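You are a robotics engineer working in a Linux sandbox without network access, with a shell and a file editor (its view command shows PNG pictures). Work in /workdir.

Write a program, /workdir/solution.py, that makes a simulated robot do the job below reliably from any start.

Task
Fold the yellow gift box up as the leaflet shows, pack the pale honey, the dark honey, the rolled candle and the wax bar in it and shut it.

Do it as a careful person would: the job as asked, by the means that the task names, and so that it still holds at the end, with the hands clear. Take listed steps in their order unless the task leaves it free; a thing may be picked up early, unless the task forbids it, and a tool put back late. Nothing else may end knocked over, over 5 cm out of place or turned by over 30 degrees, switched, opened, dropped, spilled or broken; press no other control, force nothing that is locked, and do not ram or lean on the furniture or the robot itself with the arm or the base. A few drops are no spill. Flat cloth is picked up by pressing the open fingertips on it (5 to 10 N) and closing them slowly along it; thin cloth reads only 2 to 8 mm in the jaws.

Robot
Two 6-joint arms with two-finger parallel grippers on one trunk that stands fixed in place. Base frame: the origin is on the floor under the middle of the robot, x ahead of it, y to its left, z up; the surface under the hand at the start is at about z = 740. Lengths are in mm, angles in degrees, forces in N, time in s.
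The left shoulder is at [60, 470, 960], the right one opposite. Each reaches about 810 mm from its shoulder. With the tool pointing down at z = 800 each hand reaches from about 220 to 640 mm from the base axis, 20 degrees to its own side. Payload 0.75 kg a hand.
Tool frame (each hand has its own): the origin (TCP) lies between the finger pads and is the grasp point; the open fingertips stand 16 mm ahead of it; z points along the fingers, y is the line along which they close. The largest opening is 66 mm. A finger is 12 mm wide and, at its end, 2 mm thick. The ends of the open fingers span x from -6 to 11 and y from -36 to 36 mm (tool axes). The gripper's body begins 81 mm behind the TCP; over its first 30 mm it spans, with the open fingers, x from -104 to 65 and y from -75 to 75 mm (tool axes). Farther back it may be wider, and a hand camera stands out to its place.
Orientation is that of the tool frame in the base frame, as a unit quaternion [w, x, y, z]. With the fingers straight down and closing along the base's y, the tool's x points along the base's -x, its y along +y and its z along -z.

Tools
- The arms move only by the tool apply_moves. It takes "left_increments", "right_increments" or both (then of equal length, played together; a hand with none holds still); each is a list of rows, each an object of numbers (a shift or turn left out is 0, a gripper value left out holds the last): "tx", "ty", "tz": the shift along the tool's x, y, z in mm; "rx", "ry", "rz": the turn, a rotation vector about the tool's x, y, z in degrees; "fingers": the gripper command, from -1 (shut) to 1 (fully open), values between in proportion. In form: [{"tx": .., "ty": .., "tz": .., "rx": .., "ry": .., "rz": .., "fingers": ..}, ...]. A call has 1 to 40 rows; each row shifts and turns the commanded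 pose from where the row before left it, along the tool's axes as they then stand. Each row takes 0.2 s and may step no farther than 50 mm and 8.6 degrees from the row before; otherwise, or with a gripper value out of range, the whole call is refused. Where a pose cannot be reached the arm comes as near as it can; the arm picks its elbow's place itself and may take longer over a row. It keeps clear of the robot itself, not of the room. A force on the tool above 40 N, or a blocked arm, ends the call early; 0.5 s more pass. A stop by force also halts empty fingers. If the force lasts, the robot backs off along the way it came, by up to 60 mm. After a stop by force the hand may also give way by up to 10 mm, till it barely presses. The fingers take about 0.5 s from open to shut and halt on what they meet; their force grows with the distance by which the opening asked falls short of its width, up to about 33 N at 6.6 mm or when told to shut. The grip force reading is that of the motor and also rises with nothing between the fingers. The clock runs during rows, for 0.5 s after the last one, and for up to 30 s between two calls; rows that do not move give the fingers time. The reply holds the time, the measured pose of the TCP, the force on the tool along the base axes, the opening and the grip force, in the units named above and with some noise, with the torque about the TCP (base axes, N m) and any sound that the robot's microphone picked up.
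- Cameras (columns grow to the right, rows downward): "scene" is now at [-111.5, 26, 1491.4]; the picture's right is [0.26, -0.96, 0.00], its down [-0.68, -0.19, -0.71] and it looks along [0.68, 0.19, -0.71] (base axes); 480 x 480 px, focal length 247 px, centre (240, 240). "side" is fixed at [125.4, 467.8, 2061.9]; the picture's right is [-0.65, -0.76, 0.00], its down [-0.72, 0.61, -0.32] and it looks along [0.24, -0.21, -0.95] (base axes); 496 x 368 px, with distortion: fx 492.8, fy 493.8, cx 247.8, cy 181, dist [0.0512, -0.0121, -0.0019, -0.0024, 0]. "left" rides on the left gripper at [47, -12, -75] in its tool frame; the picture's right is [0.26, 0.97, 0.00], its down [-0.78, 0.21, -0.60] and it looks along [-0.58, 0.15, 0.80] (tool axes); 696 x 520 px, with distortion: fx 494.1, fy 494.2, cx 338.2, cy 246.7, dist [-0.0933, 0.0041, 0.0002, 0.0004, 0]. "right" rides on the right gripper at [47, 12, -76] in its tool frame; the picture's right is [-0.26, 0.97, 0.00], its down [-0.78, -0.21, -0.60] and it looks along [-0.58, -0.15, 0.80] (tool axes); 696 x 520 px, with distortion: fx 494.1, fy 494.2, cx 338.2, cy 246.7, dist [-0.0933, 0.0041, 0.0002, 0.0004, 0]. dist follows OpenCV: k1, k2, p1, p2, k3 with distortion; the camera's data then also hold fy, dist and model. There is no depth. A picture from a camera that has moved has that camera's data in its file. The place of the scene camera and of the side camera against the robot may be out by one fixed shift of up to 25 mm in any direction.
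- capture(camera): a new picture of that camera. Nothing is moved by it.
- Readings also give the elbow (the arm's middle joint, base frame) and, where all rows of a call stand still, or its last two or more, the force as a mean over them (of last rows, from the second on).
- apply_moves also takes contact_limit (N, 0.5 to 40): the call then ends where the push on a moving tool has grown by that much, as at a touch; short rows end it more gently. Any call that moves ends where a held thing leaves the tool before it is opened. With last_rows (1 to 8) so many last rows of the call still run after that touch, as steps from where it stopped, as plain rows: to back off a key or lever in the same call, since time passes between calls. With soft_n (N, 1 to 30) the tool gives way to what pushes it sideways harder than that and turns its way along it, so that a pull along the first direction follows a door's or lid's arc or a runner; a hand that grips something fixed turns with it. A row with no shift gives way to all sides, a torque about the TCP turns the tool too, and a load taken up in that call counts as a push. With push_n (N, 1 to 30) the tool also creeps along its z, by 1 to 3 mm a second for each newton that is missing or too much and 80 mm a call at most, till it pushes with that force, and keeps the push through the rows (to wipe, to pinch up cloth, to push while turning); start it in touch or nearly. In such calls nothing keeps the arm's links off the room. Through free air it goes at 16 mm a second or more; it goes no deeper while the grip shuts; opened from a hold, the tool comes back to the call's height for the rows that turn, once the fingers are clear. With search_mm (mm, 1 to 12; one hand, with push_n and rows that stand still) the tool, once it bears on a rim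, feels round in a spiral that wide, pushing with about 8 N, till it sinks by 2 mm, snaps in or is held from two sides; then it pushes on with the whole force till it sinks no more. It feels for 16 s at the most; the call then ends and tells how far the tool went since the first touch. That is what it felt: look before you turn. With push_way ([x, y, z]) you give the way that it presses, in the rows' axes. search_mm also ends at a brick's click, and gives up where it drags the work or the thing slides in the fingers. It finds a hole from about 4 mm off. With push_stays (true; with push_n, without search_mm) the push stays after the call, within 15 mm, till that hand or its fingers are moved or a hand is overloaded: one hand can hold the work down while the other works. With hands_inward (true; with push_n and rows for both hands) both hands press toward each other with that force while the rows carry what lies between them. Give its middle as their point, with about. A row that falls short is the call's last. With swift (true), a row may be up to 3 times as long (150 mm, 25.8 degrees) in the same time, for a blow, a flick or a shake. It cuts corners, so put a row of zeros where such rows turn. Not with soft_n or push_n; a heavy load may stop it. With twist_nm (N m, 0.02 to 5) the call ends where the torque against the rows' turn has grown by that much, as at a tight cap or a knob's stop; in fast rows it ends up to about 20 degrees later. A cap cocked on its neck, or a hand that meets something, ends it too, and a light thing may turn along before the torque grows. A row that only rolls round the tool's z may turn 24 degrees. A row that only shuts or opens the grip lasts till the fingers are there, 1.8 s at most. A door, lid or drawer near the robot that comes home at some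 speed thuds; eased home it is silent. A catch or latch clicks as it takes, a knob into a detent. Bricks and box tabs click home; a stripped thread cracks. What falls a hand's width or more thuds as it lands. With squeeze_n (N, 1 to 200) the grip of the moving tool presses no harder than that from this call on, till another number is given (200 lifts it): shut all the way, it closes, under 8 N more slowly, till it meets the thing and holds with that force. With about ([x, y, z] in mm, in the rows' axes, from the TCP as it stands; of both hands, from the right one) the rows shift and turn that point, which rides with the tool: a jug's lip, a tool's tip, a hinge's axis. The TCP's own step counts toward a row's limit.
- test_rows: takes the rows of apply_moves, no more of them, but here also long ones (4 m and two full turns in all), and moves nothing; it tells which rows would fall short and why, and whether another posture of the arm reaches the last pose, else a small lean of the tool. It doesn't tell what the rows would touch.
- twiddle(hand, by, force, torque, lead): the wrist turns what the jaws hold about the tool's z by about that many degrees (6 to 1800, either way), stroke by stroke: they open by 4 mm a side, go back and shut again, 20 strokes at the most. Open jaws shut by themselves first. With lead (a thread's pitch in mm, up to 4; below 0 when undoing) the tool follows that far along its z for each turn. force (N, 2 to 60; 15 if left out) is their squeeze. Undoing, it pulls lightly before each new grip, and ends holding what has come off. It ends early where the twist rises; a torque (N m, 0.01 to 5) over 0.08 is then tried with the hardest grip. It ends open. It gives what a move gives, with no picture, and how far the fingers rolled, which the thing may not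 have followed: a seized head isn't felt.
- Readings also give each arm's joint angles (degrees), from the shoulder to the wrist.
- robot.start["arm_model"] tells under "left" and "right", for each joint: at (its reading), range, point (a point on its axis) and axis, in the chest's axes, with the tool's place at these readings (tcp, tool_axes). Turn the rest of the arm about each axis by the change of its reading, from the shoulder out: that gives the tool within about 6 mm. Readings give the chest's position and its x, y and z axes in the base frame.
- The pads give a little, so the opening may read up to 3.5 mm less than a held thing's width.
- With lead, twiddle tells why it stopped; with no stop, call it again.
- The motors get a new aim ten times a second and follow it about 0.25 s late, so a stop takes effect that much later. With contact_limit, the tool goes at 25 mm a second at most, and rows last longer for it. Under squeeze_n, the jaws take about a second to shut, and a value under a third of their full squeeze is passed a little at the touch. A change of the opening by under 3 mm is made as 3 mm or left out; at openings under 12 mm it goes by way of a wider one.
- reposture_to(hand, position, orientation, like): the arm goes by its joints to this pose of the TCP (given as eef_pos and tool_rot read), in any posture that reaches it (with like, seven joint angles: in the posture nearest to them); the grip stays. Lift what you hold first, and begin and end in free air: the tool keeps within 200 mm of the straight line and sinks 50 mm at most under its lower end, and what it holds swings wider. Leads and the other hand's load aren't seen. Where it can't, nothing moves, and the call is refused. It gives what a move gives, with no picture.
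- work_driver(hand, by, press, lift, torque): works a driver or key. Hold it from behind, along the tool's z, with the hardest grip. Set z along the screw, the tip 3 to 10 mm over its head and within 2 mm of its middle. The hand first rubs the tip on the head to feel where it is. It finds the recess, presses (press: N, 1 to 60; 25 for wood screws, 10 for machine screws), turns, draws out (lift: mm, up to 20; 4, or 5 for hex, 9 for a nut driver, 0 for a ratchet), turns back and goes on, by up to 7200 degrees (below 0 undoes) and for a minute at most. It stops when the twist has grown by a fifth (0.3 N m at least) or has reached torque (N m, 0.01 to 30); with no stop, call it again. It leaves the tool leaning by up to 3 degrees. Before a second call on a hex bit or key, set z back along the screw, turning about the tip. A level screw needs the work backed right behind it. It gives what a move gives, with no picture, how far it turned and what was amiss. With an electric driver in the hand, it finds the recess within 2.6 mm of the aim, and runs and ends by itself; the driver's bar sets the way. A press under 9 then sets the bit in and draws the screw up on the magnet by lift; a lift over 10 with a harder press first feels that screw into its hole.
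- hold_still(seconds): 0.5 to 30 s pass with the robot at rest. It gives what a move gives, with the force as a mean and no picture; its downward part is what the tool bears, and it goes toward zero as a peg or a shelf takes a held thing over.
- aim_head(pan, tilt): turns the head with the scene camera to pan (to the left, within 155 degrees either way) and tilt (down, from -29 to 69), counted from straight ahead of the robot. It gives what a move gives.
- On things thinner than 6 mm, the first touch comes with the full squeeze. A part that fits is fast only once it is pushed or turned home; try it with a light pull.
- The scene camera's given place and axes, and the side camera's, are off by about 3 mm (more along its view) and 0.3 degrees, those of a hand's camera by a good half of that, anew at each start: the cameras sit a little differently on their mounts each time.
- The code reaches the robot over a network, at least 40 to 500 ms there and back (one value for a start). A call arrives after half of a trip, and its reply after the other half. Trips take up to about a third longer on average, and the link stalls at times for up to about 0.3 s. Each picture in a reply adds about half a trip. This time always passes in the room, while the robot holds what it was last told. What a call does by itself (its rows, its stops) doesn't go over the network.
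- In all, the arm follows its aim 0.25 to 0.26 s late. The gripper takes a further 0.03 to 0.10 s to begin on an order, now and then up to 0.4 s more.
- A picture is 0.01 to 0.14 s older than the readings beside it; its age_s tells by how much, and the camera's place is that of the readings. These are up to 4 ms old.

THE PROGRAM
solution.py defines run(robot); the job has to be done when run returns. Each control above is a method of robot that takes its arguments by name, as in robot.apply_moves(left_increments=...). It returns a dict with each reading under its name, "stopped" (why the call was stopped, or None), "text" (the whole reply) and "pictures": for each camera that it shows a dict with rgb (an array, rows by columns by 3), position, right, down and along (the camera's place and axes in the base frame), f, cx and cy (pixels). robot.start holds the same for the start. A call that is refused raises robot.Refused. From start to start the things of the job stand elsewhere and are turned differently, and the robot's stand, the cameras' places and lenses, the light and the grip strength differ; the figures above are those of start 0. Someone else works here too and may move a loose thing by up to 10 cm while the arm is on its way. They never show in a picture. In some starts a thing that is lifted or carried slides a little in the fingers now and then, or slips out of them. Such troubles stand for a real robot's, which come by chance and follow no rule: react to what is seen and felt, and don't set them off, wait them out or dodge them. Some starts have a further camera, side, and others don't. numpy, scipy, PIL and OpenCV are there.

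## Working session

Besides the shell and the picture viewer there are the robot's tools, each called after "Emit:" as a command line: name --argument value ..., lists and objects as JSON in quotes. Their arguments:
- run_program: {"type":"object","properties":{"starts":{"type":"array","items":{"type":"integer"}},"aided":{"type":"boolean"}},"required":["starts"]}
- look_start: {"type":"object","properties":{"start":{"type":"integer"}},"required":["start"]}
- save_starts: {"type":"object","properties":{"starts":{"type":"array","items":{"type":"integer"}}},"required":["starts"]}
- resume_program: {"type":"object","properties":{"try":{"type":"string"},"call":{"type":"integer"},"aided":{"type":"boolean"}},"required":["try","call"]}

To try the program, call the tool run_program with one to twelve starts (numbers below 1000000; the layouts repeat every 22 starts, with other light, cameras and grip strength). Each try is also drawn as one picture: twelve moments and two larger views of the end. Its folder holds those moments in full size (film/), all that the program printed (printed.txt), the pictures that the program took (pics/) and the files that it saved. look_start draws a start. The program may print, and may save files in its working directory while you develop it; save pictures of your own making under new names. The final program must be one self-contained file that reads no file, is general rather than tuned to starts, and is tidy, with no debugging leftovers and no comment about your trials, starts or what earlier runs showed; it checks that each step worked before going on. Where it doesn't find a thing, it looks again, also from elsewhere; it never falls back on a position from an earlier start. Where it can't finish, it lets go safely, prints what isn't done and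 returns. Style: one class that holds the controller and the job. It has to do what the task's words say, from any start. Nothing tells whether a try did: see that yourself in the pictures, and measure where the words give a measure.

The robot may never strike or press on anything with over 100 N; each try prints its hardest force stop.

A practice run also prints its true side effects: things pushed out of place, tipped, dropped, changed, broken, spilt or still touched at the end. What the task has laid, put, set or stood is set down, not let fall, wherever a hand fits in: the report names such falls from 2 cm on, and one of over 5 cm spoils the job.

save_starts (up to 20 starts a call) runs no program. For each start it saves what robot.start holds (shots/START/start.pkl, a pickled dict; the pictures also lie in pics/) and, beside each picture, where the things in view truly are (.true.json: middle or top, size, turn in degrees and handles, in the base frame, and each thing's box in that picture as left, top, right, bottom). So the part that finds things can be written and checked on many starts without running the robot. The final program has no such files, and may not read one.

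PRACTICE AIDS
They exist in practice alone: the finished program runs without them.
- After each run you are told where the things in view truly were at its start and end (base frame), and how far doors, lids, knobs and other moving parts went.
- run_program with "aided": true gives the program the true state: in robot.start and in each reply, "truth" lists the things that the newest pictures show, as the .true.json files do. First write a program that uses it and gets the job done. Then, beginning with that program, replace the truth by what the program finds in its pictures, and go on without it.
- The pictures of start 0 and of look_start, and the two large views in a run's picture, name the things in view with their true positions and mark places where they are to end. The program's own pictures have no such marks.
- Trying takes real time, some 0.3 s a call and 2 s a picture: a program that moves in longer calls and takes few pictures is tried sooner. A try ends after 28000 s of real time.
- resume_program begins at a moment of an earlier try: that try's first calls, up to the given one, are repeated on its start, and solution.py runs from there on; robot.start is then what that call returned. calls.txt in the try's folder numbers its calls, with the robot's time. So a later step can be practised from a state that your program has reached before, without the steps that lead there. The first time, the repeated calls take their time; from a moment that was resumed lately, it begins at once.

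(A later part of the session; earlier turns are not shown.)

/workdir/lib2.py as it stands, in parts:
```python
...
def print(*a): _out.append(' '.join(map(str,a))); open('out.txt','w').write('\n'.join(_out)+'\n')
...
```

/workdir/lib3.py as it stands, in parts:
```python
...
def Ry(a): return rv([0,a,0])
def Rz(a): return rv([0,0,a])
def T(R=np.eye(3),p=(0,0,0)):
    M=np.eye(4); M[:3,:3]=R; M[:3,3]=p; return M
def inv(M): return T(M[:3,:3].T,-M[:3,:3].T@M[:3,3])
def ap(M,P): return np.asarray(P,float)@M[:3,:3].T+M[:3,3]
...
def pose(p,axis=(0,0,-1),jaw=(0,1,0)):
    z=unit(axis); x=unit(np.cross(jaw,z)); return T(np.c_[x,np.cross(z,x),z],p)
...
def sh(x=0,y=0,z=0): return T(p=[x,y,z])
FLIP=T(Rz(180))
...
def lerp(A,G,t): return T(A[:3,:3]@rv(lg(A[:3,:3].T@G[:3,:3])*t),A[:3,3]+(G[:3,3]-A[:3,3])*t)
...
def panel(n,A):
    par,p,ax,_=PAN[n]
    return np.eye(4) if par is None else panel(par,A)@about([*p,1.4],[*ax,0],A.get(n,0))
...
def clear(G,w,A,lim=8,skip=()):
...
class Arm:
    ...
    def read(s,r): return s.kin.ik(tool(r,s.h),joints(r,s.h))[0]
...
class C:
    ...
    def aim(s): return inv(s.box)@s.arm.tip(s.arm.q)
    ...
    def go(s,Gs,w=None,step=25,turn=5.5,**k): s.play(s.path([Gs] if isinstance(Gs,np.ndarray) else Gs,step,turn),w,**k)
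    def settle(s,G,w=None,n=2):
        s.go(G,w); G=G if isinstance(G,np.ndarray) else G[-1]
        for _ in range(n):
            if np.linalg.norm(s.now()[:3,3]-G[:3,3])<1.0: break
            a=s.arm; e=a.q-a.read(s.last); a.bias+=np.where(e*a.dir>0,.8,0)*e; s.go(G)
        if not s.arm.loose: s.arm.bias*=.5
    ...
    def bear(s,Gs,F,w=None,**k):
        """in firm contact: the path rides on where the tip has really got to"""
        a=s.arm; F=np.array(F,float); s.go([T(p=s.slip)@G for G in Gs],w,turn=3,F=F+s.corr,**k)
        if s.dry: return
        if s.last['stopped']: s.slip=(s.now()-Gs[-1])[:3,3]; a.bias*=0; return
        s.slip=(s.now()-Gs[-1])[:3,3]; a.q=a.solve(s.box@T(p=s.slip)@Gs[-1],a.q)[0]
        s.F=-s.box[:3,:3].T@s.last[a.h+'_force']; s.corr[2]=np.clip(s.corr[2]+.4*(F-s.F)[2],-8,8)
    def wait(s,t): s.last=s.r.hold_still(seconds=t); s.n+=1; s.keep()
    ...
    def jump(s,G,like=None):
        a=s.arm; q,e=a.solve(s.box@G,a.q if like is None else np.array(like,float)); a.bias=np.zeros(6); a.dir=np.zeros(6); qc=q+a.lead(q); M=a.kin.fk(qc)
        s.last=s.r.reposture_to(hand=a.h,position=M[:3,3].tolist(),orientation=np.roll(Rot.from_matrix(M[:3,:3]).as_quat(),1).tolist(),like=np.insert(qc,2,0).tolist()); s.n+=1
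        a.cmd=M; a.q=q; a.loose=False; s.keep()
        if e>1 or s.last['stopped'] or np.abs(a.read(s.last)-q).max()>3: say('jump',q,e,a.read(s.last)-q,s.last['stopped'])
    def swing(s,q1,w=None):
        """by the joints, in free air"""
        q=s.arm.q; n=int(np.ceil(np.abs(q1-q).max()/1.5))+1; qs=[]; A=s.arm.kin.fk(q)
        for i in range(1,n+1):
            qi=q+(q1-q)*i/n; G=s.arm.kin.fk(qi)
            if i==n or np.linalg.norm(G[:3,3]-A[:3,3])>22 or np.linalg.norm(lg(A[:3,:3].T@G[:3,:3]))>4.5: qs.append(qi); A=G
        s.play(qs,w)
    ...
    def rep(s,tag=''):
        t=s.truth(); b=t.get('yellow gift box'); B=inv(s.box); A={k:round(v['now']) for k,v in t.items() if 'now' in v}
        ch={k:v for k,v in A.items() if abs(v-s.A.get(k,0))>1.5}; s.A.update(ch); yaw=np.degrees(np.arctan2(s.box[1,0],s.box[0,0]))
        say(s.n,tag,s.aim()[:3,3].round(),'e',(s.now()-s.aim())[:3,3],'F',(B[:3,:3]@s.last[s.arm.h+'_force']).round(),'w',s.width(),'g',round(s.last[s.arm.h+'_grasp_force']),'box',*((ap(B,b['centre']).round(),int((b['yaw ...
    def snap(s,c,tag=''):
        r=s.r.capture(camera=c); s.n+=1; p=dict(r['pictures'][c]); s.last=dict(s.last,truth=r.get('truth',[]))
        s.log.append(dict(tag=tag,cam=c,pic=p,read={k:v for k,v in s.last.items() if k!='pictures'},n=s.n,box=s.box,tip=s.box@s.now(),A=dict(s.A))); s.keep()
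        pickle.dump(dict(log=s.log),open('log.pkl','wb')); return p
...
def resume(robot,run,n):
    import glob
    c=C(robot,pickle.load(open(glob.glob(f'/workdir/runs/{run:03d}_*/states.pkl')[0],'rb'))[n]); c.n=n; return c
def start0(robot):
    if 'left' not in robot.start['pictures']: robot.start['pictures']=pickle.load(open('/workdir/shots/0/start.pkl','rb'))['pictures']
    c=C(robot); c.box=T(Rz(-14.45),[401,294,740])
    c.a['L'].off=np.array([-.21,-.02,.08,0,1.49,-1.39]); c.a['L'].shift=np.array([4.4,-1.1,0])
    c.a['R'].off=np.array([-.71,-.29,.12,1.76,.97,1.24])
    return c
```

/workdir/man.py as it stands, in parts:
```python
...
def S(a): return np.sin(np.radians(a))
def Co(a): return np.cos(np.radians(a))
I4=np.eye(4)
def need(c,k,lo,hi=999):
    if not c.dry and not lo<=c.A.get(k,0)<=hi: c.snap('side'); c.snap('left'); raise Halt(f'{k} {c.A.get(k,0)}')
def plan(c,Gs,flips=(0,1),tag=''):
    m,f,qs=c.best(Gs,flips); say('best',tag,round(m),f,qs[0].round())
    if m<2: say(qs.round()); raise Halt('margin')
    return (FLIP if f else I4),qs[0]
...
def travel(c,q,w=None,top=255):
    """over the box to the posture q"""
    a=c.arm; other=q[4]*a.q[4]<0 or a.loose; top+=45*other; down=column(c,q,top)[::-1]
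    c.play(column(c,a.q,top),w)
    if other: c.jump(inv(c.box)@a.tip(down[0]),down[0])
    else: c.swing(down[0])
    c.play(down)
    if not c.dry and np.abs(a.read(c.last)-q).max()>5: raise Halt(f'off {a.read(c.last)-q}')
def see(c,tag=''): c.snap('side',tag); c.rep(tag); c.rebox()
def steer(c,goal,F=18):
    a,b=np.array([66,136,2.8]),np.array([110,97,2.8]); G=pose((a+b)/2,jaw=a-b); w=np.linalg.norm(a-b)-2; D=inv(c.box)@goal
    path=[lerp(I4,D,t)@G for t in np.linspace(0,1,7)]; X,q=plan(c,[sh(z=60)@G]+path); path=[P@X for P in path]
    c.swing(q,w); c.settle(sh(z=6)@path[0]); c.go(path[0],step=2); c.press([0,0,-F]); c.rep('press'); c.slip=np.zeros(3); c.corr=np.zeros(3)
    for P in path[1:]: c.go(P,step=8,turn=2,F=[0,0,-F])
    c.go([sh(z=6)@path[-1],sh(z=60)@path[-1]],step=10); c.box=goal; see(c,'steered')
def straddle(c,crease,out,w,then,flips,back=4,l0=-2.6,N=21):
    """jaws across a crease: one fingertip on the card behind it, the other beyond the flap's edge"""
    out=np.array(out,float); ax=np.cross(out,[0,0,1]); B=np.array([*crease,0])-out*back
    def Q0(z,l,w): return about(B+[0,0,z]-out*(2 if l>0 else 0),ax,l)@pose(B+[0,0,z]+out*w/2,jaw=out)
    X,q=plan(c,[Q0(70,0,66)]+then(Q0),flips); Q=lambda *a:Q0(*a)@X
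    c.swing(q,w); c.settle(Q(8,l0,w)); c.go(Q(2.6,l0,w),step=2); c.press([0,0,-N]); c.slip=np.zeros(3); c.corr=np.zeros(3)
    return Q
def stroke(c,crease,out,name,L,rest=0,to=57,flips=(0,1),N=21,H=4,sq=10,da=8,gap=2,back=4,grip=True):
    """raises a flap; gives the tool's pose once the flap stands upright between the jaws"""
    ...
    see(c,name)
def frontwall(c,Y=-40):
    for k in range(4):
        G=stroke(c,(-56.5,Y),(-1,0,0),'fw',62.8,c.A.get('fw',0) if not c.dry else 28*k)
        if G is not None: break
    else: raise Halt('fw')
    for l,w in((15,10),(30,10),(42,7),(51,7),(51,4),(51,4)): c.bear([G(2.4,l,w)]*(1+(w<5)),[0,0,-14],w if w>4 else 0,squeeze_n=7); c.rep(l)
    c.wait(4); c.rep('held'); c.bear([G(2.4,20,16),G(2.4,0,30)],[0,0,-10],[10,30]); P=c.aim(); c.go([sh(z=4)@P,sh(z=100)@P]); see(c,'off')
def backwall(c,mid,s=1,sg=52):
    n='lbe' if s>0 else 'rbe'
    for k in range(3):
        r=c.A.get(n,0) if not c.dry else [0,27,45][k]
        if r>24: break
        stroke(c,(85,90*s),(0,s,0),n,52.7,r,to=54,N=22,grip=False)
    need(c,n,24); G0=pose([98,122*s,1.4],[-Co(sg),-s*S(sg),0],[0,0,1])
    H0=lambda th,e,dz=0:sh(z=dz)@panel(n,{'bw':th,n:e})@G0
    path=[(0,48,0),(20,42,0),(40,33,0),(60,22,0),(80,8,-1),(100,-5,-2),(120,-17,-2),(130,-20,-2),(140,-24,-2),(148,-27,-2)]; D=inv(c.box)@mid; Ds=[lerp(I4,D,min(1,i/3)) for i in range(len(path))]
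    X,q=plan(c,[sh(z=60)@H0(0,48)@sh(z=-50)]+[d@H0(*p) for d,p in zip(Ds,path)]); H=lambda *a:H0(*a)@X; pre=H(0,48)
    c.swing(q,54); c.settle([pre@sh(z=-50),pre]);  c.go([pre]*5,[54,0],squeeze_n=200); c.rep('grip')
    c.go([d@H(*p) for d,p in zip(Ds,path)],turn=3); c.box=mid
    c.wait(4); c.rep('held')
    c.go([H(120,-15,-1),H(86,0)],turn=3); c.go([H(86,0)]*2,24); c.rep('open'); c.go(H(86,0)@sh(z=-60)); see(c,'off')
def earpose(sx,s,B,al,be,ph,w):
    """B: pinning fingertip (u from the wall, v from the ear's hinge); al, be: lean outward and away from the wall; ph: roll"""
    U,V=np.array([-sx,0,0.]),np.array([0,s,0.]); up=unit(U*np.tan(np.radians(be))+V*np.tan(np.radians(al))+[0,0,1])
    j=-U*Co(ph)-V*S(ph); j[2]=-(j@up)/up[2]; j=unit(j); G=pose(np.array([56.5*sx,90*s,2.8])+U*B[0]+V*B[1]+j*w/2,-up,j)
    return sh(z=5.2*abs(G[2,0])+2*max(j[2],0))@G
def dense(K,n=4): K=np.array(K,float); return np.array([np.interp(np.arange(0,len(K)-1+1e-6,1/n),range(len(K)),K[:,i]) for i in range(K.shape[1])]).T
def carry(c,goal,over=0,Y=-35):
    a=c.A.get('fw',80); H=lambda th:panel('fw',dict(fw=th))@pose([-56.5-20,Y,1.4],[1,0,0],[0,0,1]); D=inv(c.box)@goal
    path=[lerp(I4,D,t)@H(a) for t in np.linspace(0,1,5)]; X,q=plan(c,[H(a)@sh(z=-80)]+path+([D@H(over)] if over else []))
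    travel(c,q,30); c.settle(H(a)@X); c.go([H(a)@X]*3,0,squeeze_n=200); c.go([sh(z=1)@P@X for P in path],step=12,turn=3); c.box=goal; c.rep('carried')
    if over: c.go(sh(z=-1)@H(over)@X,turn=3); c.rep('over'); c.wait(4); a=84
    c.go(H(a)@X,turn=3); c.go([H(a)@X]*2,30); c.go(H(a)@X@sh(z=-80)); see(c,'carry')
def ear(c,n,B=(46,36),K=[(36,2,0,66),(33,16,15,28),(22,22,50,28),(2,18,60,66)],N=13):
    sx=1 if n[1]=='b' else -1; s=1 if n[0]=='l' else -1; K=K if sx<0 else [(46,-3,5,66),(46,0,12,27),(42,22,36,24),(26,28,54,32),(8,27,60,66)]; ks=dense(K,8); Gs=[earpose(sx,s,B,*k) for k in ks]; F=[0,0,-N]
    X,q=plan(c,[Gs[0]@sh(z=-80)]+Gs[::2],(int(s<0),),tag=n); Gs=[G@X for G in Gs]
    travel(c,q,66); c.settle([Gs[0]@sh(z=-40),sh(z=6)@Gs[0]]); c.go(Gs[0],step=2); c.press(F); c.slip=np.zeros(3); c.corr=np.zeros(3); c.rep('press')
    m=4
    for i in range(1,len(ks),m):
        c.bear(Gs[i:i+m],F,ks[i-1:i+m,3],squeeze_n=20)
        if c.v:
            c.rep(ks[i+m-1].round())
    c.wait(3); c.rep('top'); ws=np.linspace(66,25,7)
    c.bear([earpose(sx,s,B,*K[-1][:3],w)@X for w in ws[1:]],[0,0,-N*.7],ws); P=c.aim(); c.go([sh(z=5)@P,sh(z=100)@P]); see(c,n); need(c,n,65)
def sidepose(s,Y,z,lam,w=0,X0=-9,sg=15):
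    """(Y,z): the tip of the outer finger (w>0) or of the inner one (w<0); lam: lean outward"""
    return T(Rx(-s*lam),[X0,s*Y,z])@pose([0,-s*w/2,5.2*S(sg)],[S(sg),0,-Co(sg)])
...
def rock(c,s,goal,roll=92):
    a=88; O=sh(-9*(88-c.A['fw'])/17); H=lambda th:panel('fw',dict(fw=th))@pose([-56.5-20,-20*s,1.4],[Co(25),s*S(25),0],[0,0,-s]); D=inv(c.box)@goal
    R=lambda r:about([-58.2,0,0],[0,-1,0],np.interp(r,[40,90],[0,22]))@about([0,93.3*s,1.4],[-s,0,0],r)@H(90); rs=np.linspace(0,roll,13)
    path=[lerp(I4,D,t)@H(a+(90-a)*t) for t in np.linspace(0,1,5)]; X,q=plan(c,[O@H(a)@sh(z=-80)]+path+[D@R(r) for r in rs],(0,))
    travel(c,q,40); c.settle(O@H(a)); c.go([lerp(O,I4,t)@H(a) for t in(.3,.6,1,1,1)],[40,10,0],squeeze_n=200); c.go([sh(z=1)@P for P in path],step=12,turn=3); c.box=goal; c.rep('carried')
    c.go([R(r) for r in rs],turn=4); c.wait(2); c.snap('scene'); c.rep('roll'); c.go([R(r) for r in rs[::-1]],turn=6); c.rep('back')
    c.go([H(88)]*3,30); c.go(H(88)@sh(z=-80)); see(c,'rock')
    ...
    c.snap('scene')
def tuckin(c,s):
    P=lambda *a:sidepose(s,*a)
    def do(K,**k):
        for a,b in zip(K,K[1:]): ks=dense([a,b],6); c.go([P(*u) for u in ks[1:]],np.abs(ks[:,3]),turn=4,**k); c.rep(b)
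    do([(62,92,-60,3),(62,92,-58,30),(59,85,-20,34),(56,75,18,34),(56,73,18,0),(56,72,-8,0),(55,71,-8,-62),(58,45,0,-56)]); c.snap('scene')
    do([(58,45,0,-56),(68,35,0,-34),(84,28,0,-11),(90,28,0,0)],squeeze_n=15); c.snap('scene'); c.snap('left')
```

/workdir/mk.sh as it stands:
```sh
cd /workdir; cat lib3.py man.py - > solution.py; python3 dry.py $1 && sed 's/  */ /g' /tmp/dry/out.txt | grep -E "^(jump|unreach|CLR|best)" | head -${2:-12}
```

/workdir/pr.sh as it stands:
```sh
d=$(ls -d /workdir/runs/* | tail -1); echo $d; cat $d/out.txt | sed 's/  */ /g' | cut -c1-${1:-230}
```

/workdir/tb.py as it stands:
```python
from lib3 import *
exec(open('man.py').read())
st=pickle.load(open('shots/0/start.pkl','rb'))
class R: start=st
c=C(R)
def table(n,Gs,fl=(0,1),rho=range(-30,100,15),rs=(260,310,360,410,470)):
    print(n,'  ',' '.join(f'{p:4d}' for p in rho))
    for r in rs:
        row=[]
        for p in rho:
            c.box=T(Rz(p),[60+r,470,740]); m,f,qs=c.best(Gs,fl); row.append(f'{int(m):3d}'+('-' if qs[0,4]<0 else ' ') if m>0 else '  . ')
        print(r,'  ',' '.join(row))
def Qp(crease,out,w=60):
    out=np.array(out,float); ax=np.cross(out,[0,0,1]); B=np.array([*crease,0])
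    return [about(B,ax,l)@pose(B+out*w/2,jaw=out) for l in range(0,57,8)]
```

View /workdir/v/a.png

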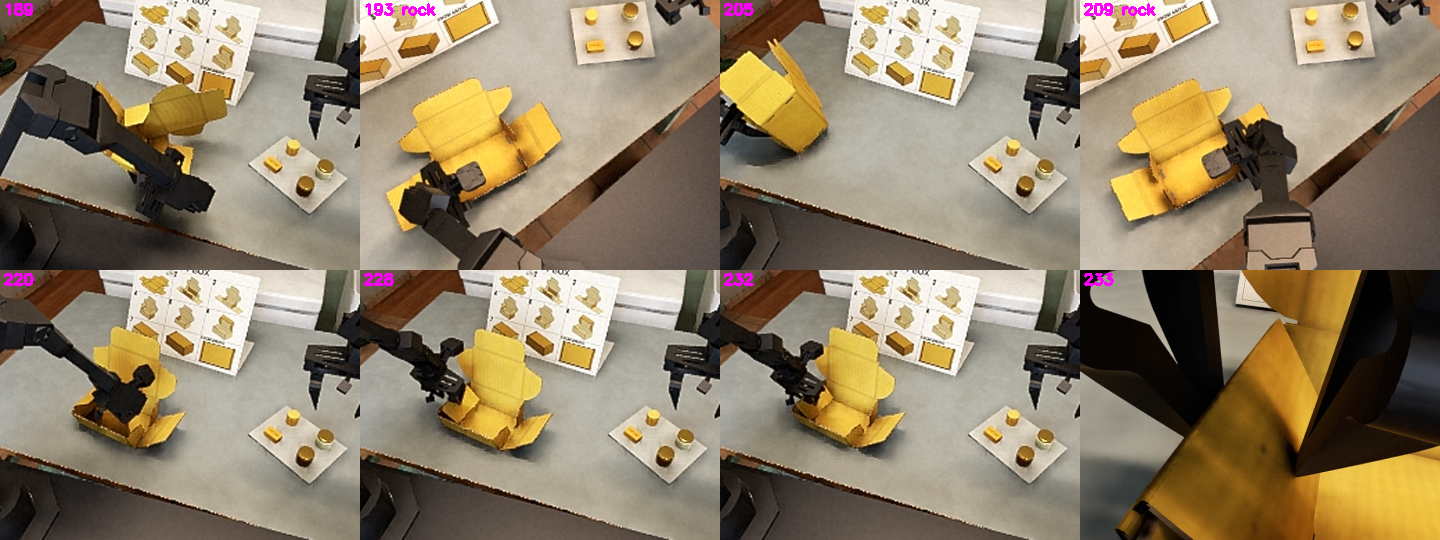

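```bash
cd /workdir && python3 - <<'E'
s=open('/workdir/man.py').read()
a=s.index("    for l,w in((15,10),(30,10)"); b=s.index('def backwall')
s=s[:a]+'''    X=inv(pose([0,0,0],jaw=[-1,0,0]))@T(G(0,0,0)[:3,:3])
    P=lambda th,lam,w,h=38:T(Ry(-lam),ap(panel('fw',dict(fw=th)),[-56.5-h,Y,0]))@pose([w/2,0,0],jaw=[-1,0,0])@X
    c.go([sh(z=3)@c.aim(),P(88,0,10)],step=8); c.go([P(88,0,3)]*3,0,squeeze_n=200); c.rep('grip')
    script(c,P,[(88,0,3),(113,-23,3),(138,-48,3),(138,-47,26),(146,-28,34),(157,-20,36)]); c.wait(3); c.snap('scene')
    script(c,P,[(157,-20,36),(125,-10,36),(85,0,36)]); c.go(sh(z=80)@c.aim()); see(c,'off')
def script(c,P,K,**k):
    for a,b in zip(K,K[1:]): ks=dense([a,b],6); c.go([P(*u) for u in ks[1:]],np.abs(ks[:,-1])*(max(abs(a[-1]),abs(b[-1]))>3),turn=4,**k); c.rep(b)
'''+s[b:]
s=s.replace("(140,-24,-2),(148,-27,-2)]","(142,-25,-2),(154,-30,-2)]").replace("c.go([H(120,-15,-1),H(86,0)],turn=3); c.go([H(86,0)]*2,24); c.rep('open'); c.go(H(86,0)@sh(z=-60))","c.go([H(120,-15,-1),H(98,0)],turn=3); c.go([H(98,0)]*2,34); c.rep('open'); c.go(H(92,0)); c.go(H(92,0)@sh(z=-60))")
s=s.replace("K=K if sx<0 else [","K=[(36,-2,4,66),(36,2,12,27),(33,16,30,26),(22,22,50,28),(2,18,60,66)] if sx<0 else [")
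a=s.index('def tuckin')
s=s[:a]+'''def tuckin(c,s):
    P=lambda *a:sidepose(s,*a)
    script(c,P,[(62,92,-60,3),(62,92,-58,30),(60,83,-20,34),(58,68,18,34),(58,64,18,0),(58,63,-14,0),(58,63,-14,-62),(62,42,0,-50)]); c.snap('scene')
    script(c,P,[(62,42,0,-50),(72,33,0,-30),(84,28,0,-11),(90,28,0,0)],squeeze_n=20); c.snap('scene'); c.snap('left')
def upright(c,s):
    n='lbe' if s>0 else 'rbe'; H=lambda th,e:T(p=ap(panel(n,{'bw':th,n:e}),[56.5+36,s*122,1.4]))@pose([0,0,0],[S(30),0,-Co(30)]); th,e=(c.A['bw'],c.A[n]) if not c.dry else (75,78)
    X,q=plan(c,[H(th,e)@sh(z=-70),H(th,e),H(92,88)],(0,)); travel(c,q,34); c.settle(H(th,e)); c.go([H(th,e)]*3,0,squeeze_n=8); c.rep('ear')
    c.go([H(92,88),sh(z=-4)@H(92,88)],step=4); c.rep('down'); c.go([c.aim()]*2,30); c.go(c.aim()@sh(z=-70)); see(c,'upright')
'''
open('/workdir/man.py','w').write(s)
E
cat > t17.py <<'E'
from tb import *
n='lbe';G0=pose([98,122,1.4],[-Co(52),-S(52),0],[0,0,1])
for th,e in((148,-27),(154,-30),(154,-34)):
    print(th,e,clear(sh(z=-2)@panel(n,{'bw':th,n:e})@G0,3,dict(bw=th-3,fw=85,lbe=e),25,skip=(n,)))
H=lambda th,e:T(p=ap(panel(n,{'bw':th,n:e}),[56.5+36,122,1.4]))@pose([0,0,0],[S(30),0,-Co(30)])
print(H(92,88)[:3,3],clear(H(92,88),3,dict(bw=92,fw=88,lbe=88,lfe=82,low=42),25,skip=(n,)))
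E
python3 t17.py
cat > job.txt <<'E'
def job(robot):
    c=start0(robot); c.jump(c.aim())
    steer(c,T(Rz(30),[375,400,740])); frontwall(c); backwall(c,T(Rz(25),[370,390,740])); carry(c,T(Rz(-12),[415,395,740]))
    for n in('lfe','rfe','rbe','lbe'): ear(c,n)
    for s in(-1,1): rock(c,s,T(Rz(-12),[415,395,740]))
E
sed -i "s/O=sh(-9\*(88-c.A\['fw'\])/O=sh(-9*(88-c.A.get('fw',80))/" man.py; ./mk.sh < job.txt | head -20
```

```text
148 -27 {'cam/llw': 9, 'fp/llw': 19, 'fm/llw': 22}
154 -30 {'cam/lfe': 23, 'cam/llw': 10, 'fp/llw': 20, 'fm/llw': 23}
154 -34 {'cam/llw': 12, 'fp/llw': 20, 'fm/llw': 24}
[23.3 91.1 36.3] {'mount/lid': -1, 'mount/tuck': -1, 'mount/llw': 1, 'cam/fw': 12, 'cam/lfe': 13, 'fp/lfe': 2, 'fp/low': 22, 'fm/lfe': 7}
dry ok 209
best 32 1 [ 11. 31. 92. 0. 55. -134.]
best 26 1 [ 31. 7. 131. 0. 40. -28.]
best 26 0 [ 29. 7. 132. 0. 40. 150.]
best 28 0 [-13. 13. 122. 0. 43. 18.]
best 19 0 [-34. 41. 82. 29. 102. 156.]
best 18 0 [ 36. -0. 134. -13. 40. -18.]
best lfe 28 0 [-32. 32. 101. 27. 74. 38.]
best rfe 28 1 [ 57. 31. 101. -27. 74. -35.]
best rbe 9 1 [ 51. 50. 69. 147. -96. -36.]
best lbe 9 0 [ -27. 51. 69. -147. -96. 39.]
best 32 0 [ -14. 10. 126. 28. 56. -133.]
best 31 0 [ 38. 10. 126. -28. 56. 136.]
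```

Emit:
resume_program --try "053_start0" --call 1 --aided true

```text
start 0: the program ran to its end; ended at 202 s after 89 calls; force stops 0; side effects: none; picture: runs/057_start0/film.png
truly, at the start (base frame, mm): yellow gift box middle [401.0, 294.0, 741.0], turned -104.0 degrees; pale honey middle [479.0, -148.0, 767.0], turned 146.0 degrees; yellow gift box inside top [405.0, 293.0, 743.0], turned -104.0 degrees; dark honey middle [413.0, -103.0, 767.0], turned 146.0 degrees; rolled candle middle [536.0, -65.0, 765.0], turned 146.0 degrees; wax bar middle [469.0, -20.0, 758.0], turned -124.0 degrees; yellow gift box right outer wall middle [370.0, 173.0, 741.0], turned to -0.0 degrees (shut 90.0, open 0.0); yellow gift box right front ear middle [288.0, 204.0, 741.0], turned to -0.0 degrees (shut 90.0, open 0.0); honey gift fittings board middle [474.0, -84.0, 744.0], turned 146.0 degrees; yellow gift box right wall top middle [361.0, 139.0, 741.0], turned to 0.0 degrees (shut 90.0, open 0.0); yellow gift box front wall middle [316.0, 316.0, 741.0], turned to 0.0 degrees (shut 90.0, open 0.0); yellow gift box right back ear middle [456.0, 161.0, 741.0], turned to 0.0 degrees (shut 90.0, open 0.0); yellow gift box right inner wall middle [353.0, 106.0, 741.0], turned to 0.0 degrees (shut 90.0, open 0.0); yellow gift box back wall middle [486.0, 272.0, 741.0], turned to -0.0 degrees (shut 90.0, open 0.0); yellow gift box left front ear middle [345.0, 427.0, 741.0], turned to -0.0 degrees (shut 90.0, open 0.0); yellow gift box left outer wall middle [432.0, 415.0, 741.0], turned to -0.0 degrees (shut 90.0, open 0.0)
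truly, at the end (base frame, mm): yellow gift box middle [358.0, 386.0, 741.0], turned -73.0 degrees; pale honey middle [479.0, -148.0, 767.0], turned 146.0 degrees; yellow gift box inside top [362.0, 387.0, 743.0], turned -73.0 degrees; dark honey middle [413.0, -103.0, 767.0], turned 146.0 degrees; rolled candle middle [536.0, -65.0, 765.0], turned 146.0 degrees; wax bar middle [469.0, -20.0, 758.0], turned -124.0 degrees; yellow gift box front wall middle [287.0, 365.0, 768.0], turned to 56.7 degrees (shut 90.0, open 0.0); yellow gift box right front ear middle [321.0, 255.0, 767.0], turned to -0.4 degrees (shut 90.0, open 0.0); yellow gift box left front ear middle [254.0, 475.0, 767.0], turned to -0.2 degrees (shut 90.0, open 0.0); yellow gift box right outer wall middle [394.0, 266.0, 742.0], turned to 0.1 degrees (shut 90.0, open 0.0); yellow gift box lid middle [421.0, 405.0, 859.0], turned to 0.1 degrees (shut 90.0, open 0.0); yellow gift box back wall middle [414.0, 403.0, 773.0], turned to 85.0 degrees (shut 90.0, open 0.0); yellow gift box right lid wing middle [452.0, 305.0, 859.0], turned to 0.2 degrees (shut 90.0, open 0.0); yellow gift box right wall top middle [404.0, 233.0, 742.0], turned to 0.2 degrees (shut 90.0, open 0.0); yellow gift box right back ear middle [452.0, 295.0, 771.0], turned to -10.7 degrees (shut 90.0, open 0.0); yellow gift box tuck flap middle [428.0, 407.0, 941.0], turned to 0.8 degrees (shut 90.0, open 0.0)
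truly, parts that move: yellow gift box right outer wall turns from 90 (shut) to 0 (open) degrees: -0 at the start, -0 to 1.3 on the way, 0.1 at the end; yellow gift box right front ear turns from 90 (shut) to 0 (open) degrees: -0 at the start, -0.4 to -0 on the way, -0.4 at the end; yellow gift box right wall top turns from 90 (shut) to 0 (open) degrees: 0 at the start, -0.1 to 0.2 on the way, 0.2 at the end; yellow gift box front wall turns from 90 (shut) to 0 (open) degrees: 0 at the start, 0 to 117 on the way, 56.7 at the end; yellow gift box right back ear turns from 90 (shut) to 0 (open) degrees: 0 at the start, -10.7 to 0.4 on the way, -10.7 at the end; yellow gift box right inner wall turns from 90 (shut) to 0 (open) degrees: 0 at the start, 0 to 0 on the way, -0 at the end; yellow gift box back wall turns from 90 (shut) to 0 (open) degrees: -0 at the start, -0 to 146.7 on the way, 85 at the end; yellow gift box left front ear turns from 90 (shut) to 0 (open) degrees: -0 at the start, -0.2 to -0 on the way, -0.2 at the end
```

```bash
cd /workdir && ./pr.sh 300 | sed -E 's/\[[^]]*\] e \[[^]]*\] //' | grep -v -E "^best|press"
```

```text
/workdir/runs/057_start0
15 steered F [-0. -0. -5.] w 57.1 g 0 box [-2. -8. 2.] -7 0 
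sq:0,63.0,g3,F-11,23,s2.7 3:5,60.8,g9,F-8,18,s2.0 10:12,60.8,g9,F-8,17,s1.9 18:20,60.7,g9,F-9,20,s1.7 26:28,60.3,g8,F-9,20,s1.8 34:36,60.3,g8,F-10,20,s1.6 42:44,60.1,g7,F-11,22,s1.5 50:52,60.1,g7,F-9,20,s1.5 57:59,60.1,g7,F-10,20,s1.5 o:30,64.1,g0,F3,10,s1.1
34 fw F [ 4. -6. -2.] w 66.1 g 0 box [0. 4. 2.] 0 0 fw=30
try:51,40.9,g2,F-5,23,s1.4 shut:79,12.4,g3,F-3,11,s2.5
44 grip F [0. 0. 2.] w 2.0 g 30 box [-3. -1. 24.] 0 14 fw=74 bw=8
45 (113, -23, 3) F [-6. 2. 3.] w 2.0 g 31 box [13. -3. 21.] 0 14 fw=95 bw=10
46 (138, -48, 3) F [-9. 5. 12.] w 2.3 g 32 box [26. -4. 16.] 0 14 fw=117 bw=14
47 (138, -47, 26) F [-7. 3. 5.] w 25.9 g 1 box [43. -2. 4.] 0 2 fw=106 bw=2
48 (146, -28, 34) F [ 7. -3. -5.] w 32.6 g 1 box [59. -2. 3.] 0 2 fw=81
49 (157, -20, 36) F [ 6. -4. -4.] w 35.8 g 0 box [68. -2. 2.] 0 0 fw=71
52 (125, -10, 36) F [ 7. -5. -5.] w 35.8 g 0 box [67. -1. 2.] 0 1 fw=61
53 (85, 0, 36) F [ 5. -4. -4.] w 35.8 g 0 box [55. -2. 2.] -2 0 fw=58
55 off F [ 0. 0. -5.] w 35.8 g 0 box [55. -2. 2.] -2 1 
sq:0,57.1,g5,F-7,25,s0.5 3:6,56.7,g9,F-7,18,s-0.3 10:14,56.3,g7,F-7,20,s-0.5 18:23,56.0,g8,F-9,20,s-0.7 26:32,55.3,g6,F-8,21,s-0.9 34:40,53.6,g6,F-8,20,s-0.6 42:47,52.0,g6,F-7,20,s0.2 50:55,51.1,g4,F-8,22,s0.6 54:59,50.9,g3,F-8,21,s0.5 o:31,63.7,g0,F5,5,s0.9
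73 text: ['heard: thud']
74 lbe F [ 9. -2. -2.] w 65.0 g 0 box [1. 3. 2.] 0 0 lbe=31
78 grip F [-0. -1. -0.] w 2.0 g 33 box [ 1. -4. 2.] 0 1 lbe=47 bw=0
81 held F [ 3. 2. 14.] w 2.9 g 33 box [-3. -6. 3.] -2 1 lbe=-25 bw=147
83 open F [-5. -1. 4.] w 33.8 g 0 box [-13. 1. 1.] -8 0 lbe=4 bw=85
86 off F [-0. -1. -6.] w 33.8 g 0 box [-13. 1. 1.] -8 0 
jump [ 64.2 -28.5 124.1 147.9 -82. -183.2] 9.602605056167647 [ -0.3 0.6 -0.4 -179.7 164.1 180.1] None
HALT off [ 0.5 0.3 -0.1 -179.5 84. 179.8]
```

```bash
cd /workdir && cp job.txt full.txt; ./mk.sh <<'E'
def job(robot):
    c=resume(robot,56,233); s=1; P=lambda *a:sidepose(s,*a)
    if c.dry: c.jump(c.aim())
    c.go([P(95,35,0,0)]*3,0,squeeze_n=200); c.rep('hard')
    for z in(30,25,20,15): c.go([P(95,z,0,0)]*2,0,step=2); c.rep(z)
    c.snap('left'); c.go([P(95,25,0,0)]*3,40); c.rep('open'); c.snap('left')
E
```

```text
dry ok 8
```

Emit:
resume_program --try "056_start0" --call 234 --aided true

```text
start 0: the program ran to its end; ended at 549 s after 8 calls; force stops 0; side effects: gift left inner is still touched; picture: runs/058_start0/film.png
truly, at the start (base frame, mm): yellow gift box middle [401.0, 294.0, 741.0], turned -104.0 degrees; pale honey middle [479.0, -148.0, 767.0], turned 146.0 degrees; yellow gift box inside top [405.0, 293.0, 743.0], turned -104.0 degrees; dark honey middle [413.0, -103.0, 767.0], turned 146.0 degrees; rolled candle middle [536.0, -65.0, 765.0], turned 146.0 degrees; wax bar middle [469.0, -20.0, 758.0], turned -124.0 degrees; yellow gift box right outer wall middle [370.0, 173.0, 741.0], turned to -0.0 degrees (shut 90.0, open 0.0); yellow gift box right front ear middle [288.0, 204.0, 741.0], turned to -0.0 degrees (shut 90.0, open 0.0); honey gift fittings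 board middle [474.0, -84.0, 744.0], turned 146.0 degrees; yellow gift box right wall top middle [361.0, 139.0, 741.0], turned to 0.0 degrees (shut 90.0, open 0.0); yellow gift box front wall middle [316.0, 316.0, 741.0], turned to 0.0 degrees (shut 90.0, open 0.0); yellow gift box right back ear middle [456.0, 161.0, 741.0], turned to 0.0 degrees (shut 90.0, open 0.0); yellow gift box right inner wall middle [353.0, 106.0, 741.0], turned to 0.0 degrees (shut 90.0, open 0.0); yellow gift box back wall middle [486.0, 272.0, 741.0], turned to -0.0 degrees (shut 90.0, open 0.0); yellow gift box left front ear middle [345.0, 427.0, 741.0], turned to -0.0 degrees (shut 90.0, open 0.0); yellow gift box left outer wall middle [432.0, 415.0, 741.0], turned to -0.0 degrees (shut 90.0, open 0.0)
truly, at the end (base frame, mm): yellow gift box middle [422.0, 412.0, 741.0], turned -103.0 degrees; pale honey middle [479.0, -148.0, 767.0], turned 146.0 degrees; yellow gift box inside top [426.0, 411.0, 743.0], turned -103.0 degrees; dark honey middle [413.0, -103.0, 767.0], turned 146.0 degrees; rolled candle middle [536.0, -65.0, 765.0], turned 146.0 degrees; wax bar middle [469.0, -20.0, 758.0], turned -124.0 degrees; yellow gift box left inner wall middle [438.0, 484.0, 783.0], turned to 102.0 degrees (shut 90.0, open 0.0); yellow gift box left outer wall middle [442.0, 504.0, 773.0], turned to 88.9 degrees (shut 90.0, open 0.0); yellow gift box left front ear middle [404.0, 509.0, 776.0], turned to 89.2 degrees (shut 90.0, open 0.0); yellow gift box left wall top middle [442.0, 502.0, 807.0], turned to 46.5 degrees (shut 90.0, open 0.0); yellow gift box left back ear middle [479.0, 492.0, 776.0], turned to 89.2 degrees (shut 90.0, open 0.0); yellow gift box front wall middle [360.0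, 426.0, 772.0], turned to 77.5 degrees (shut 90.0, open 0.0); yellow gift box back wall middle [484.0, 399.0, 772.0], turned to 77.5 degrees (shut 90.0, open 0.0); yellow gift box left lid wing middle [525.0, 497.0, 857.0], turned to 0.4 degrees (shut 90.0, open 0.0); yellow gift box lid middle [502.0, 394.0, 857.0], turned to -0.5 degrees (shut 90.0, open 0.0); yellow gift box right front ear middle [364.0, 330.0, 776.0], turned to 84.0 degrees (shut 90.0, open 0.0)
truly, parts that move: yellow gift box right outer wall turns from 90 (shut) to 0 (open) degrees: -0 at the start, -0 to 84.3 on the way, 41.6 at the end; yellow gift box right front ear turns from 90 (shut) to 0 (open) degrees: -0 at the start, -0 to 87.7 on the way, 84 at the end; yellow gift box right wall top turns from 90 (shut) to 0 (open) degrees: 0 at the start, 0 to 1.2 on the way, 1 at the end; yellow gift box front wall turns from 90 (shut) to 0 (open) degrees: 0 at the start, 0 to 90 on the way, 77.5 at the end; yellow gift box right back ear turns from 90 (shut) to 0 (open) degrees: 0 at the start, 0 to 78.4 on the way, 77.9 at the end; yellow gift box right inner wall turns from 90 (shut) to 0 (open) degrees: 0 at the start, 0 to 0.5 on the way, 0.5 at the end; yellow gift box back wall turns from 90 (shut) to 0 (open) degrees: -0 at the start, -0 to 77.5 on the way, 77.5 at the end; yellow gift box left front ear turns from 90 (shut) to 0 (open) degrees: -0 at the start, -0 to 92.1 on the way, 89.2 at the end
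```

```bash
cd /workdir && ./pr.sh 300
```

```text
/workdir/runs/058_start0
234 hard [-9. 95. 36.] e [ 0.3 -0.6 0.8] F [-2. -3. 4.] w 25.7 g 31 box [-2. 13. 1.] -1 0 liw=112 bw=75
235 30 [-9. 95. 31.] e [1.6 0.3 5.3] F [-2. -1. 19.] w 24.8 g 28 box [-1. 13. 1.] -1 0 low=90
236 25 [-9. 95. 26.] e [4. 1.3 9.6] F [-12. -4. 23.] w 23.6 g 30 box [ 1. 13. 1.] -1 0 lwt=40
237 20 [-9. 95. 21.] e [ 6.9 2.4 13.6] F [-10. -2. 28.] w 22.5 g 27 box [ 3. 14. 1.] -1 0 lwt=42
238 15 [-9. 95. 16.] e [ 7.7 3.5 17.5] F [-17. -1. 35.] w 20.5 g 28 box [ 4. 14. 1.] -1 0 liw=114 lwt=45 fw=78 bw=77
240 open [-9. 95. 26.] e [-2.6 -0.8 -3.3] F [ 1. 0. -0.] w 40.0 g 0 box [ 1. 16. 1.] -1 0 liw=102
```

```bash
cd /workdir && python3 - <<'E'
s=open('/workdir/man.py').read()
s=s.replace("""    c.go([sh(z=3)@c.aim(),P(88,0,10)],step=8); c.go([P(88,0,3)]*3,0,squeeze_n=200); c.rep('grip')
    script(c,P,[(88,0,3),""","""    for l in(15,30): c.bear([G(2.4,l,10)],[0,0,-14],10,squeeze_n=7); c.rep(l)
    c.bear([G(2.4,15,20),G(2.4,0,40),G(2.4,0,44)],[0,0,-10],[10,30,44]); c.go([sh(z=3)@c.aim(),P(66,18,40)@sh(y=-20*X[1,1]*-1)],step=8); c.rep('up'); c.go([P(66,18,3)]*3,0,squeeze_n=200); c.rep('grip')
    script(c,P,[(66,18,3),""")
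s=s.replace("P(66,18,40)@sh(y=-20*X[1,1]*-1)","P(66,18,3)")
open('/workdir/man.py','w').write(s)
E
sed -i "s/frontwall(c);/frontwall(c); need(c,'fw',80);/" full.txt; ./mk.sh < full.txt | head -20 | grep -v best
```

```text
REACH 45 left 5 [ 34.7  12.3 136.5 -23.4  25.5 176.4] 1
REACH 46 left 0 [ 39.1  12.1 137.6 -37.3  26.6 193.2] 18
REACH 47 left 0 [ 37.6  10.  137.6 -33.1  27.2 187.9] 13
dry ok 212
unreachable [ 36.1 13.2 137. -28.1 25.4 182.1] 6
unreachable [ 39.3 11.8 138.3 -37.5 26.8 193.5] 17
unreachable [ 39.3 11.8 138.3 -37.5 26.8 193.5] 17
unreachable [ 39.3 11.8 138.3 -37.5 26.8 193.5] 17
unreachable [ 39.3 11.8 138.3 -37.5 26.8 193.5] 17
unreachable [ 36.4 11.6 137. -29. 26.9 182.9] 6
```

Emit:
resume_program --try "053_start0" --call 1 --aided true

```text
start 0: the program ran to its end; ended at 137 s after 71 calls; force stops 1, the hardest at 40 N; side effects: none; picture: runs/059_start0/film.png
truly, at the start (base frame, mm): yellow gift box middle [401.0, 294.0, 741.0], turned -104.0 degrees; pale honey middle [479.0, -148.0, 767.0], turned 146.0 degrees; yellow gift box inside top [405.0, 293.0, 743.0], turned -104.0 degrees; dark honey middle [413.0, -103.0, 767.0], turned 146.0 degrees; rolled candle middle [536.0, -65.0, 765.0], turned 146.0 degrees; wax bar middle [469.0, -20.0, 758.0], turned -124.0 degrees; yellow gift box right outer wall middle [370.0, 173.0, 741.0], turned to -0.0 degrees (shut 90.0, open 0.0); yellow gift box right front ear middle [288.0, 204.0, 741.0], turned to -0.0 degrees (shut 90.0, open 0.0); honey gift fittings board middle [474.0, -84.0, 744.0], turned 146.0 degrees; yellow gift box right wall top middle [361.0, 139.0, 741.0], turned to 0.0 degrees (shut 90.0, open 0.0); yellow gift box front wall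 middle [316.0, 316.0, 741.0], turned to 0.0 degrees (shut 90.0, open 0.0); yellow gift box right back ear middle [456.0, 161.0, 741.0], turned to 0.0 degrees (shut 90.0, open 0.0); yellow gift box right inner wall middle [353.0, 106.0, 741.0], turned to 0.0 degrees (shut 90.0, open 0.0); yellow gift box back wall middle [486.0, 272.0, 741.0], turned to -0.0 degrees (shut 90.0, open 0.0); yellow gift box left front ear middle [345.0, 427.0, 741.0], turned to -0.0 degrees (shut 90.0, open 0.0); yellow gift box left outer wall middle [432.0, 415.0, 741.0], turned to -0.0 degrees (shut 90.0, open 0.0)
truly, at the end (base frame, mm): yellow gift box middle [416.0, 408.0, 742.0], turned -67.0 degrees; pale honey middle [479.0, -148.0, 767.0], turned 146.0 degrees; yellow gift box inside top [420.0, 410.0, 743.0], turned -67.0 degrees; dark honey middle [413.0, -103.0, 767.0], turned 146.0 degrees; rolled candle middle [536.0, -65.0, 765.0], turned 146.0 degrees; wax bar middle [469.0, -20.0, 758.0], turned -124.0 degrees; yellow gift box front wall middle [356.0, 382.0, 771.0], turned to 72.7 degrees (shut 90.0, open 0.0); yellow gift box right front ear middle [401.0, 277.0, 770.0], turned to -1.2 degrees (shut 90.0, open 0.0); yellow gift box right outer wall middle [466.0, 294.0, 742.0], turned to 0.0 degrees (shut 90.0, open 0.0); yellow gift box left front ear middle [310.0, 488.0, 770.0], turned to -1.2 degrees (shut 90.0, open 0.0); yellow gift box right wall top middle [480.0, 262.0, 742.0], turned to 0.4 degrees (shut 90.0, open 0.0); yellow gift box back wall middle [497.0, 444.0, 742.0], turned to -0.0 degrees (shut 90.0, open 0.0); yellow gift box right inner wall middle [493.0, 230.0, 742.0], turned to 0.4 degrees (shut 90.0, open 0.0); yellow gift box left outer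 wall middle [366.0, 523.0, 742.0], turned to 0.0 degrees (shut 90.0, open 0.0); yellow gift box right back ear middle [541.0, 337.0, 742.0], turned to 0.5 degrees (shut 90.0, open 0.0); yellow gift box left wall top middle [353.0, 555.0, 742.0], turned to 0.2 degrees (shut 90.0, open 0.0)
truly, parts that move: yellow gift box right outer wall turns from 90 (shut) to 0 (open) degrees: -0 at the start, -0 to 0.2 on the way, 0 at the end; yellow gift box right front ear turns from 90 (shut) to 0 (open) degrees: -0 at the start, -5 to -0 on the way, -1.2 at the end; yellow gift box right wall top turns from 90 (shut) to 0 (open) degrees: 0 at the start, 0 to 0.4 on the way, 0.4 at the end; yellow gift box front wall turns from 90 (shut) to 0 (open) degrees: 0 at the start, 0 to 140.1 on the way, 72.7 at the end; yellow gift box right back ear turns from 90 (shut) to 0 (open) degrees: 0 at the start, 0 to 0.5 on the way, 0.5 at the end; yellow gift box right inner wall turns from 90 (shut) to 0 (open) degrees: 0 at the start, 0 to 0.4 on the way, 0.4 at the end; yellow gift box back wall turns from 90 (shut) to 0 (open) degrees: -0 at the start, -0 to -0 on the way, -0 at the end; yellow gift box left front ear turns from 90 (shut) to 0 (open) degrees: -0 at the start, -5 to -0 on the way, -1.2 at the end
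```

```bash
cd /workdir && cat > p2.sh <<'E'
/workdir/pr.sh 300 | sed -E 's/\[[^]]*\] e \[[^]]*\] //; s/\.([] ])/\1/g' | grep -v -E "^best|press|^sq|^try"
E
chmod +x p2.sh; ./p2.sh
```

```text
/workdir/runs/059_start0
15 steered F [-1 -1 -6] w 57.1 g 0 box [-4 -8 2] -7 0 
34 fw F [ 5 -5 -3] w 66.1 g 0 box [1 3 2] 1 0 fw=30
41 STOP stopped in row 5 (left hand): the force on the tool passed its limit at 40 N (the readings are from after the 
46 fw F [-0 -1 1] w 60.5 g 0 box [ 2 -0 2] 0 0 
54 15 F [-4 2 13] w 10.4 g 1 box [-0 0 1] 0 0 fw=94
55 30 F [-4 2 13] w 10.1 g 0 box [-0 0 1] 0 0 fw=109
unreachable [ 39.2 10.8 140.2 -39.2 24.3 189.5] 13
57 up F [ 3 -6 -4] w 43.6 g 0 box [ 3 -0 2] 0 0 fw=55
unreachable [ 39.2 10.8 140.2 -39.2 24.3 189.5] 13
unreachable [ 39.2 10.8 140.2 -39.2 24.3 189.5] 13
unreachable [ 39.2 10.8 140.2 -39.2 24.3 189.5] 13
58 grip F [ 3 -3 2] w 2.0 g 33 box [-3 -2 2] 0 0 fw=75
unreachable [ 36.3 10.7 138.6 -29.6 24.8 177.7] 1
59 (113, -23, 3) F [-5 2 7] w 1.8 g 33 box [ 3 -6 1] -1 0 fw=117
60 (138, -48, 3) F [-9 3 11] w 2.2 g 33 box [ 4 -4 1] -1 0 fw=140 rfe=-5 lfe=-5
61 (138, -47, 26) F [-14 7 20] w 24.7 g 0 box [ 8 -5 1] -1 0 fw=136 rfe=-3 lfe=-3
62 (146, -28, 34) F [ 3 -3 8] w 33.3 g 0 box [25 -5 1] 0 0 fw=116 rfe=-1 lfe=-1
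63 (157, -20, 36) F [-0 -1 13] w 34.9 g 0 box [31 -5 1] 0 0 fw=110
66 (125, -10, 36) F [ 6 -4 -4] w 36.2 g 0 box [46 -3 2] 0 0 fw=77
67 (85, 0, 36) F [ 6 -4 -4] w 36.2 g 0 box [40 -4 2] -1 0 fw=73
69 off F [ 1 -1 -4] w 36.2 g 0 box [40 -4 2] -1 0 
HALT fw 73
```

```bash
cd /workdir && python3 - <<'E'
s=open('/workdir/man.py').read()
a=s.index("def frontwall"); b=s.index('def script'); s=s[:a]+s[b:]
a=s.index("def backwall"); b=s.index('def earpose')
s=s[:a]+'''WPATH=[(0,48,0),(20,42,0),(40,33,0),(60,22,0),(80,8,-1),(100,-5,-2),(120,-15,-2),(137,-20,-2),(154,-24,-2)]
def wallpose(n,th,e,dz=0,sg=52):
    sx=1 if n[1]=='b' else -1; s=1 if n[0]=='l' else -1
    return sh(z=dz)@panel(n,{n[1]+'w':th,n:e})@pose([98*sx,122*s,1.4],[-Co(sg)*sx,-s*S(sg),0],[0,0,1])
def wall(c,n,mid):
    sx=1 if n[1]=='b' else -1; s=1 if n[0]=='l' else -1
    for k in range(3):
        r=c.A.get(n,0) if not c.dry else [0,27,45][k]
        if r>16: break
        stroke(c,(85*sx,90*s),(0,s,0),n,52.7,r,to=48,N=22,grip=False)
    need(c,n,17); D=inv(c.box)@mid; Ds=[lerp(I4,D,min(1,i/3)) for i in range(len(WPATH))]
    X,q=plan(c,[sh(z=60)@wallpose(n,0,48)@sh(z=-50)]+[d@wallpose(n,*p) for d,p in zip(Ds,WPATH)]); H=lambda *a:wallpose(n,*a)@X; pre=H(0,48)
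    c.swing(q,56); c.settle([sh(z=-1)@pre@sh(z=-50),sh(z=-1)@pre]);  c.go([pre]*5,[56,0],squeeze_n=200); c.rep('grip')
    c.go([d@H(*p) for d,p in zip(Ds,WPATH)],turn=3); c.box=mid
    c.wait(4); c.rep('held')
    c.go([H(120,-10,-1),H(92,0)],turn=3); c.rep('back'); c.go([H(92,0)]*2,30); c.go(H(92,0)@sh(z=-60)); see(c,'off')
'''+s[b:]
s=s.replace("    c.swing(q,w); c.settle(Q(8,l0,w))","    travel(c,q,w,110); c.settle(Q(8,l0,w))")
open('/workdir/man.py','w').write(s)
E
cat > t17.py <<'E'
from tb import *
kw=dict(rho=range(-30,100,15),rs=(280,330,380,430))
table('rfe stroke',Qp((-85,-90),(0,-1,0))[:7],**kw)
for f in(0,1):
    table('rfe wall %d'%f,[wallpose('rfe',0,48)@sh(z=-50)]+[wallpose('rfe',*p) for p in WPATH],(f,),**kw)
    for p in WPATH[::4]: print(p,clear(wallpose('rfe',*p)@(FLIP if f else I4),3,dict(fw=p[0],rfe=p[1]),20,skip=('rfe',)))
table('lbe stroke',Qp((85,90),(0,1,0))[:7],**kw)
table('lbe wall',[wallpose('lbe',0,48)@sh(z=-50)]+[wallpose('lbe',*p) for p in WPATH],(0,),**kw)
E
python3 t17.py
```

```text
rfe stroke     -30  -15    0   15   30   45   60   75   90
280     11   15   16   15   13    9    3    .    7 
330     17   20   22   20   17   11    7    .    6 
380     22   25   27   25   21   16    8    .    7 
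430     28   31   33   31   26   18   10    3    6 
rfe wall 0     -30  -15    0   15   30   45   60   75   90
280      6   19   23   18   13    8    5    4    . 
330      4   20   18   11    4    .    .    .    . 
380      4   20   12    2    .    .    .    .    . 
430      9   14    3    .    .    .    .    .    . 
(0, 48, 0) {'cam/table': 19}
(80, 8, -1) {'mount/table': 15}
(154, -24, -2) {'rail/table': 18, 'rail/riw': 18}
rfe wall 1     -30  -15    0   15   30   45   60   75   90
280      6-  17-  11-   3-   .    .    .    .    . 
330      3-  16-   5-   .    .    .    .    .    . 
380      3-  11-   .    .    .    .    .    .    . 
430      8-   7-   .    .    .    .    .    .    . 
(0, 48, 0) {'rail/table': 18, 'mount/table': 13}
(80, 8, -1) {}
(154, -24, -2) {'rail/table': 19, 'rail/riw': 18}
lbe stroke     -30  -15    0   15   30   45   60   75   90
280     30   34   33   32   31   27   22   18   14 
330     28   29   28   27   27   27   27   23   19 
380     20   23   22   21   20   21   23   24   24 
430      9   13   14   13   12   14   15   17   20 
lbe wall     -30  -15    0   15   30   45   60   75   90
280      .    .    .    8   17   19    6    .    . 
330      .    .    .    .   10   20    9    .    . 
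380      .    .    .    .    .   14   15    .    . 
430      .    .    .    .    .    6   10    .    . 
```

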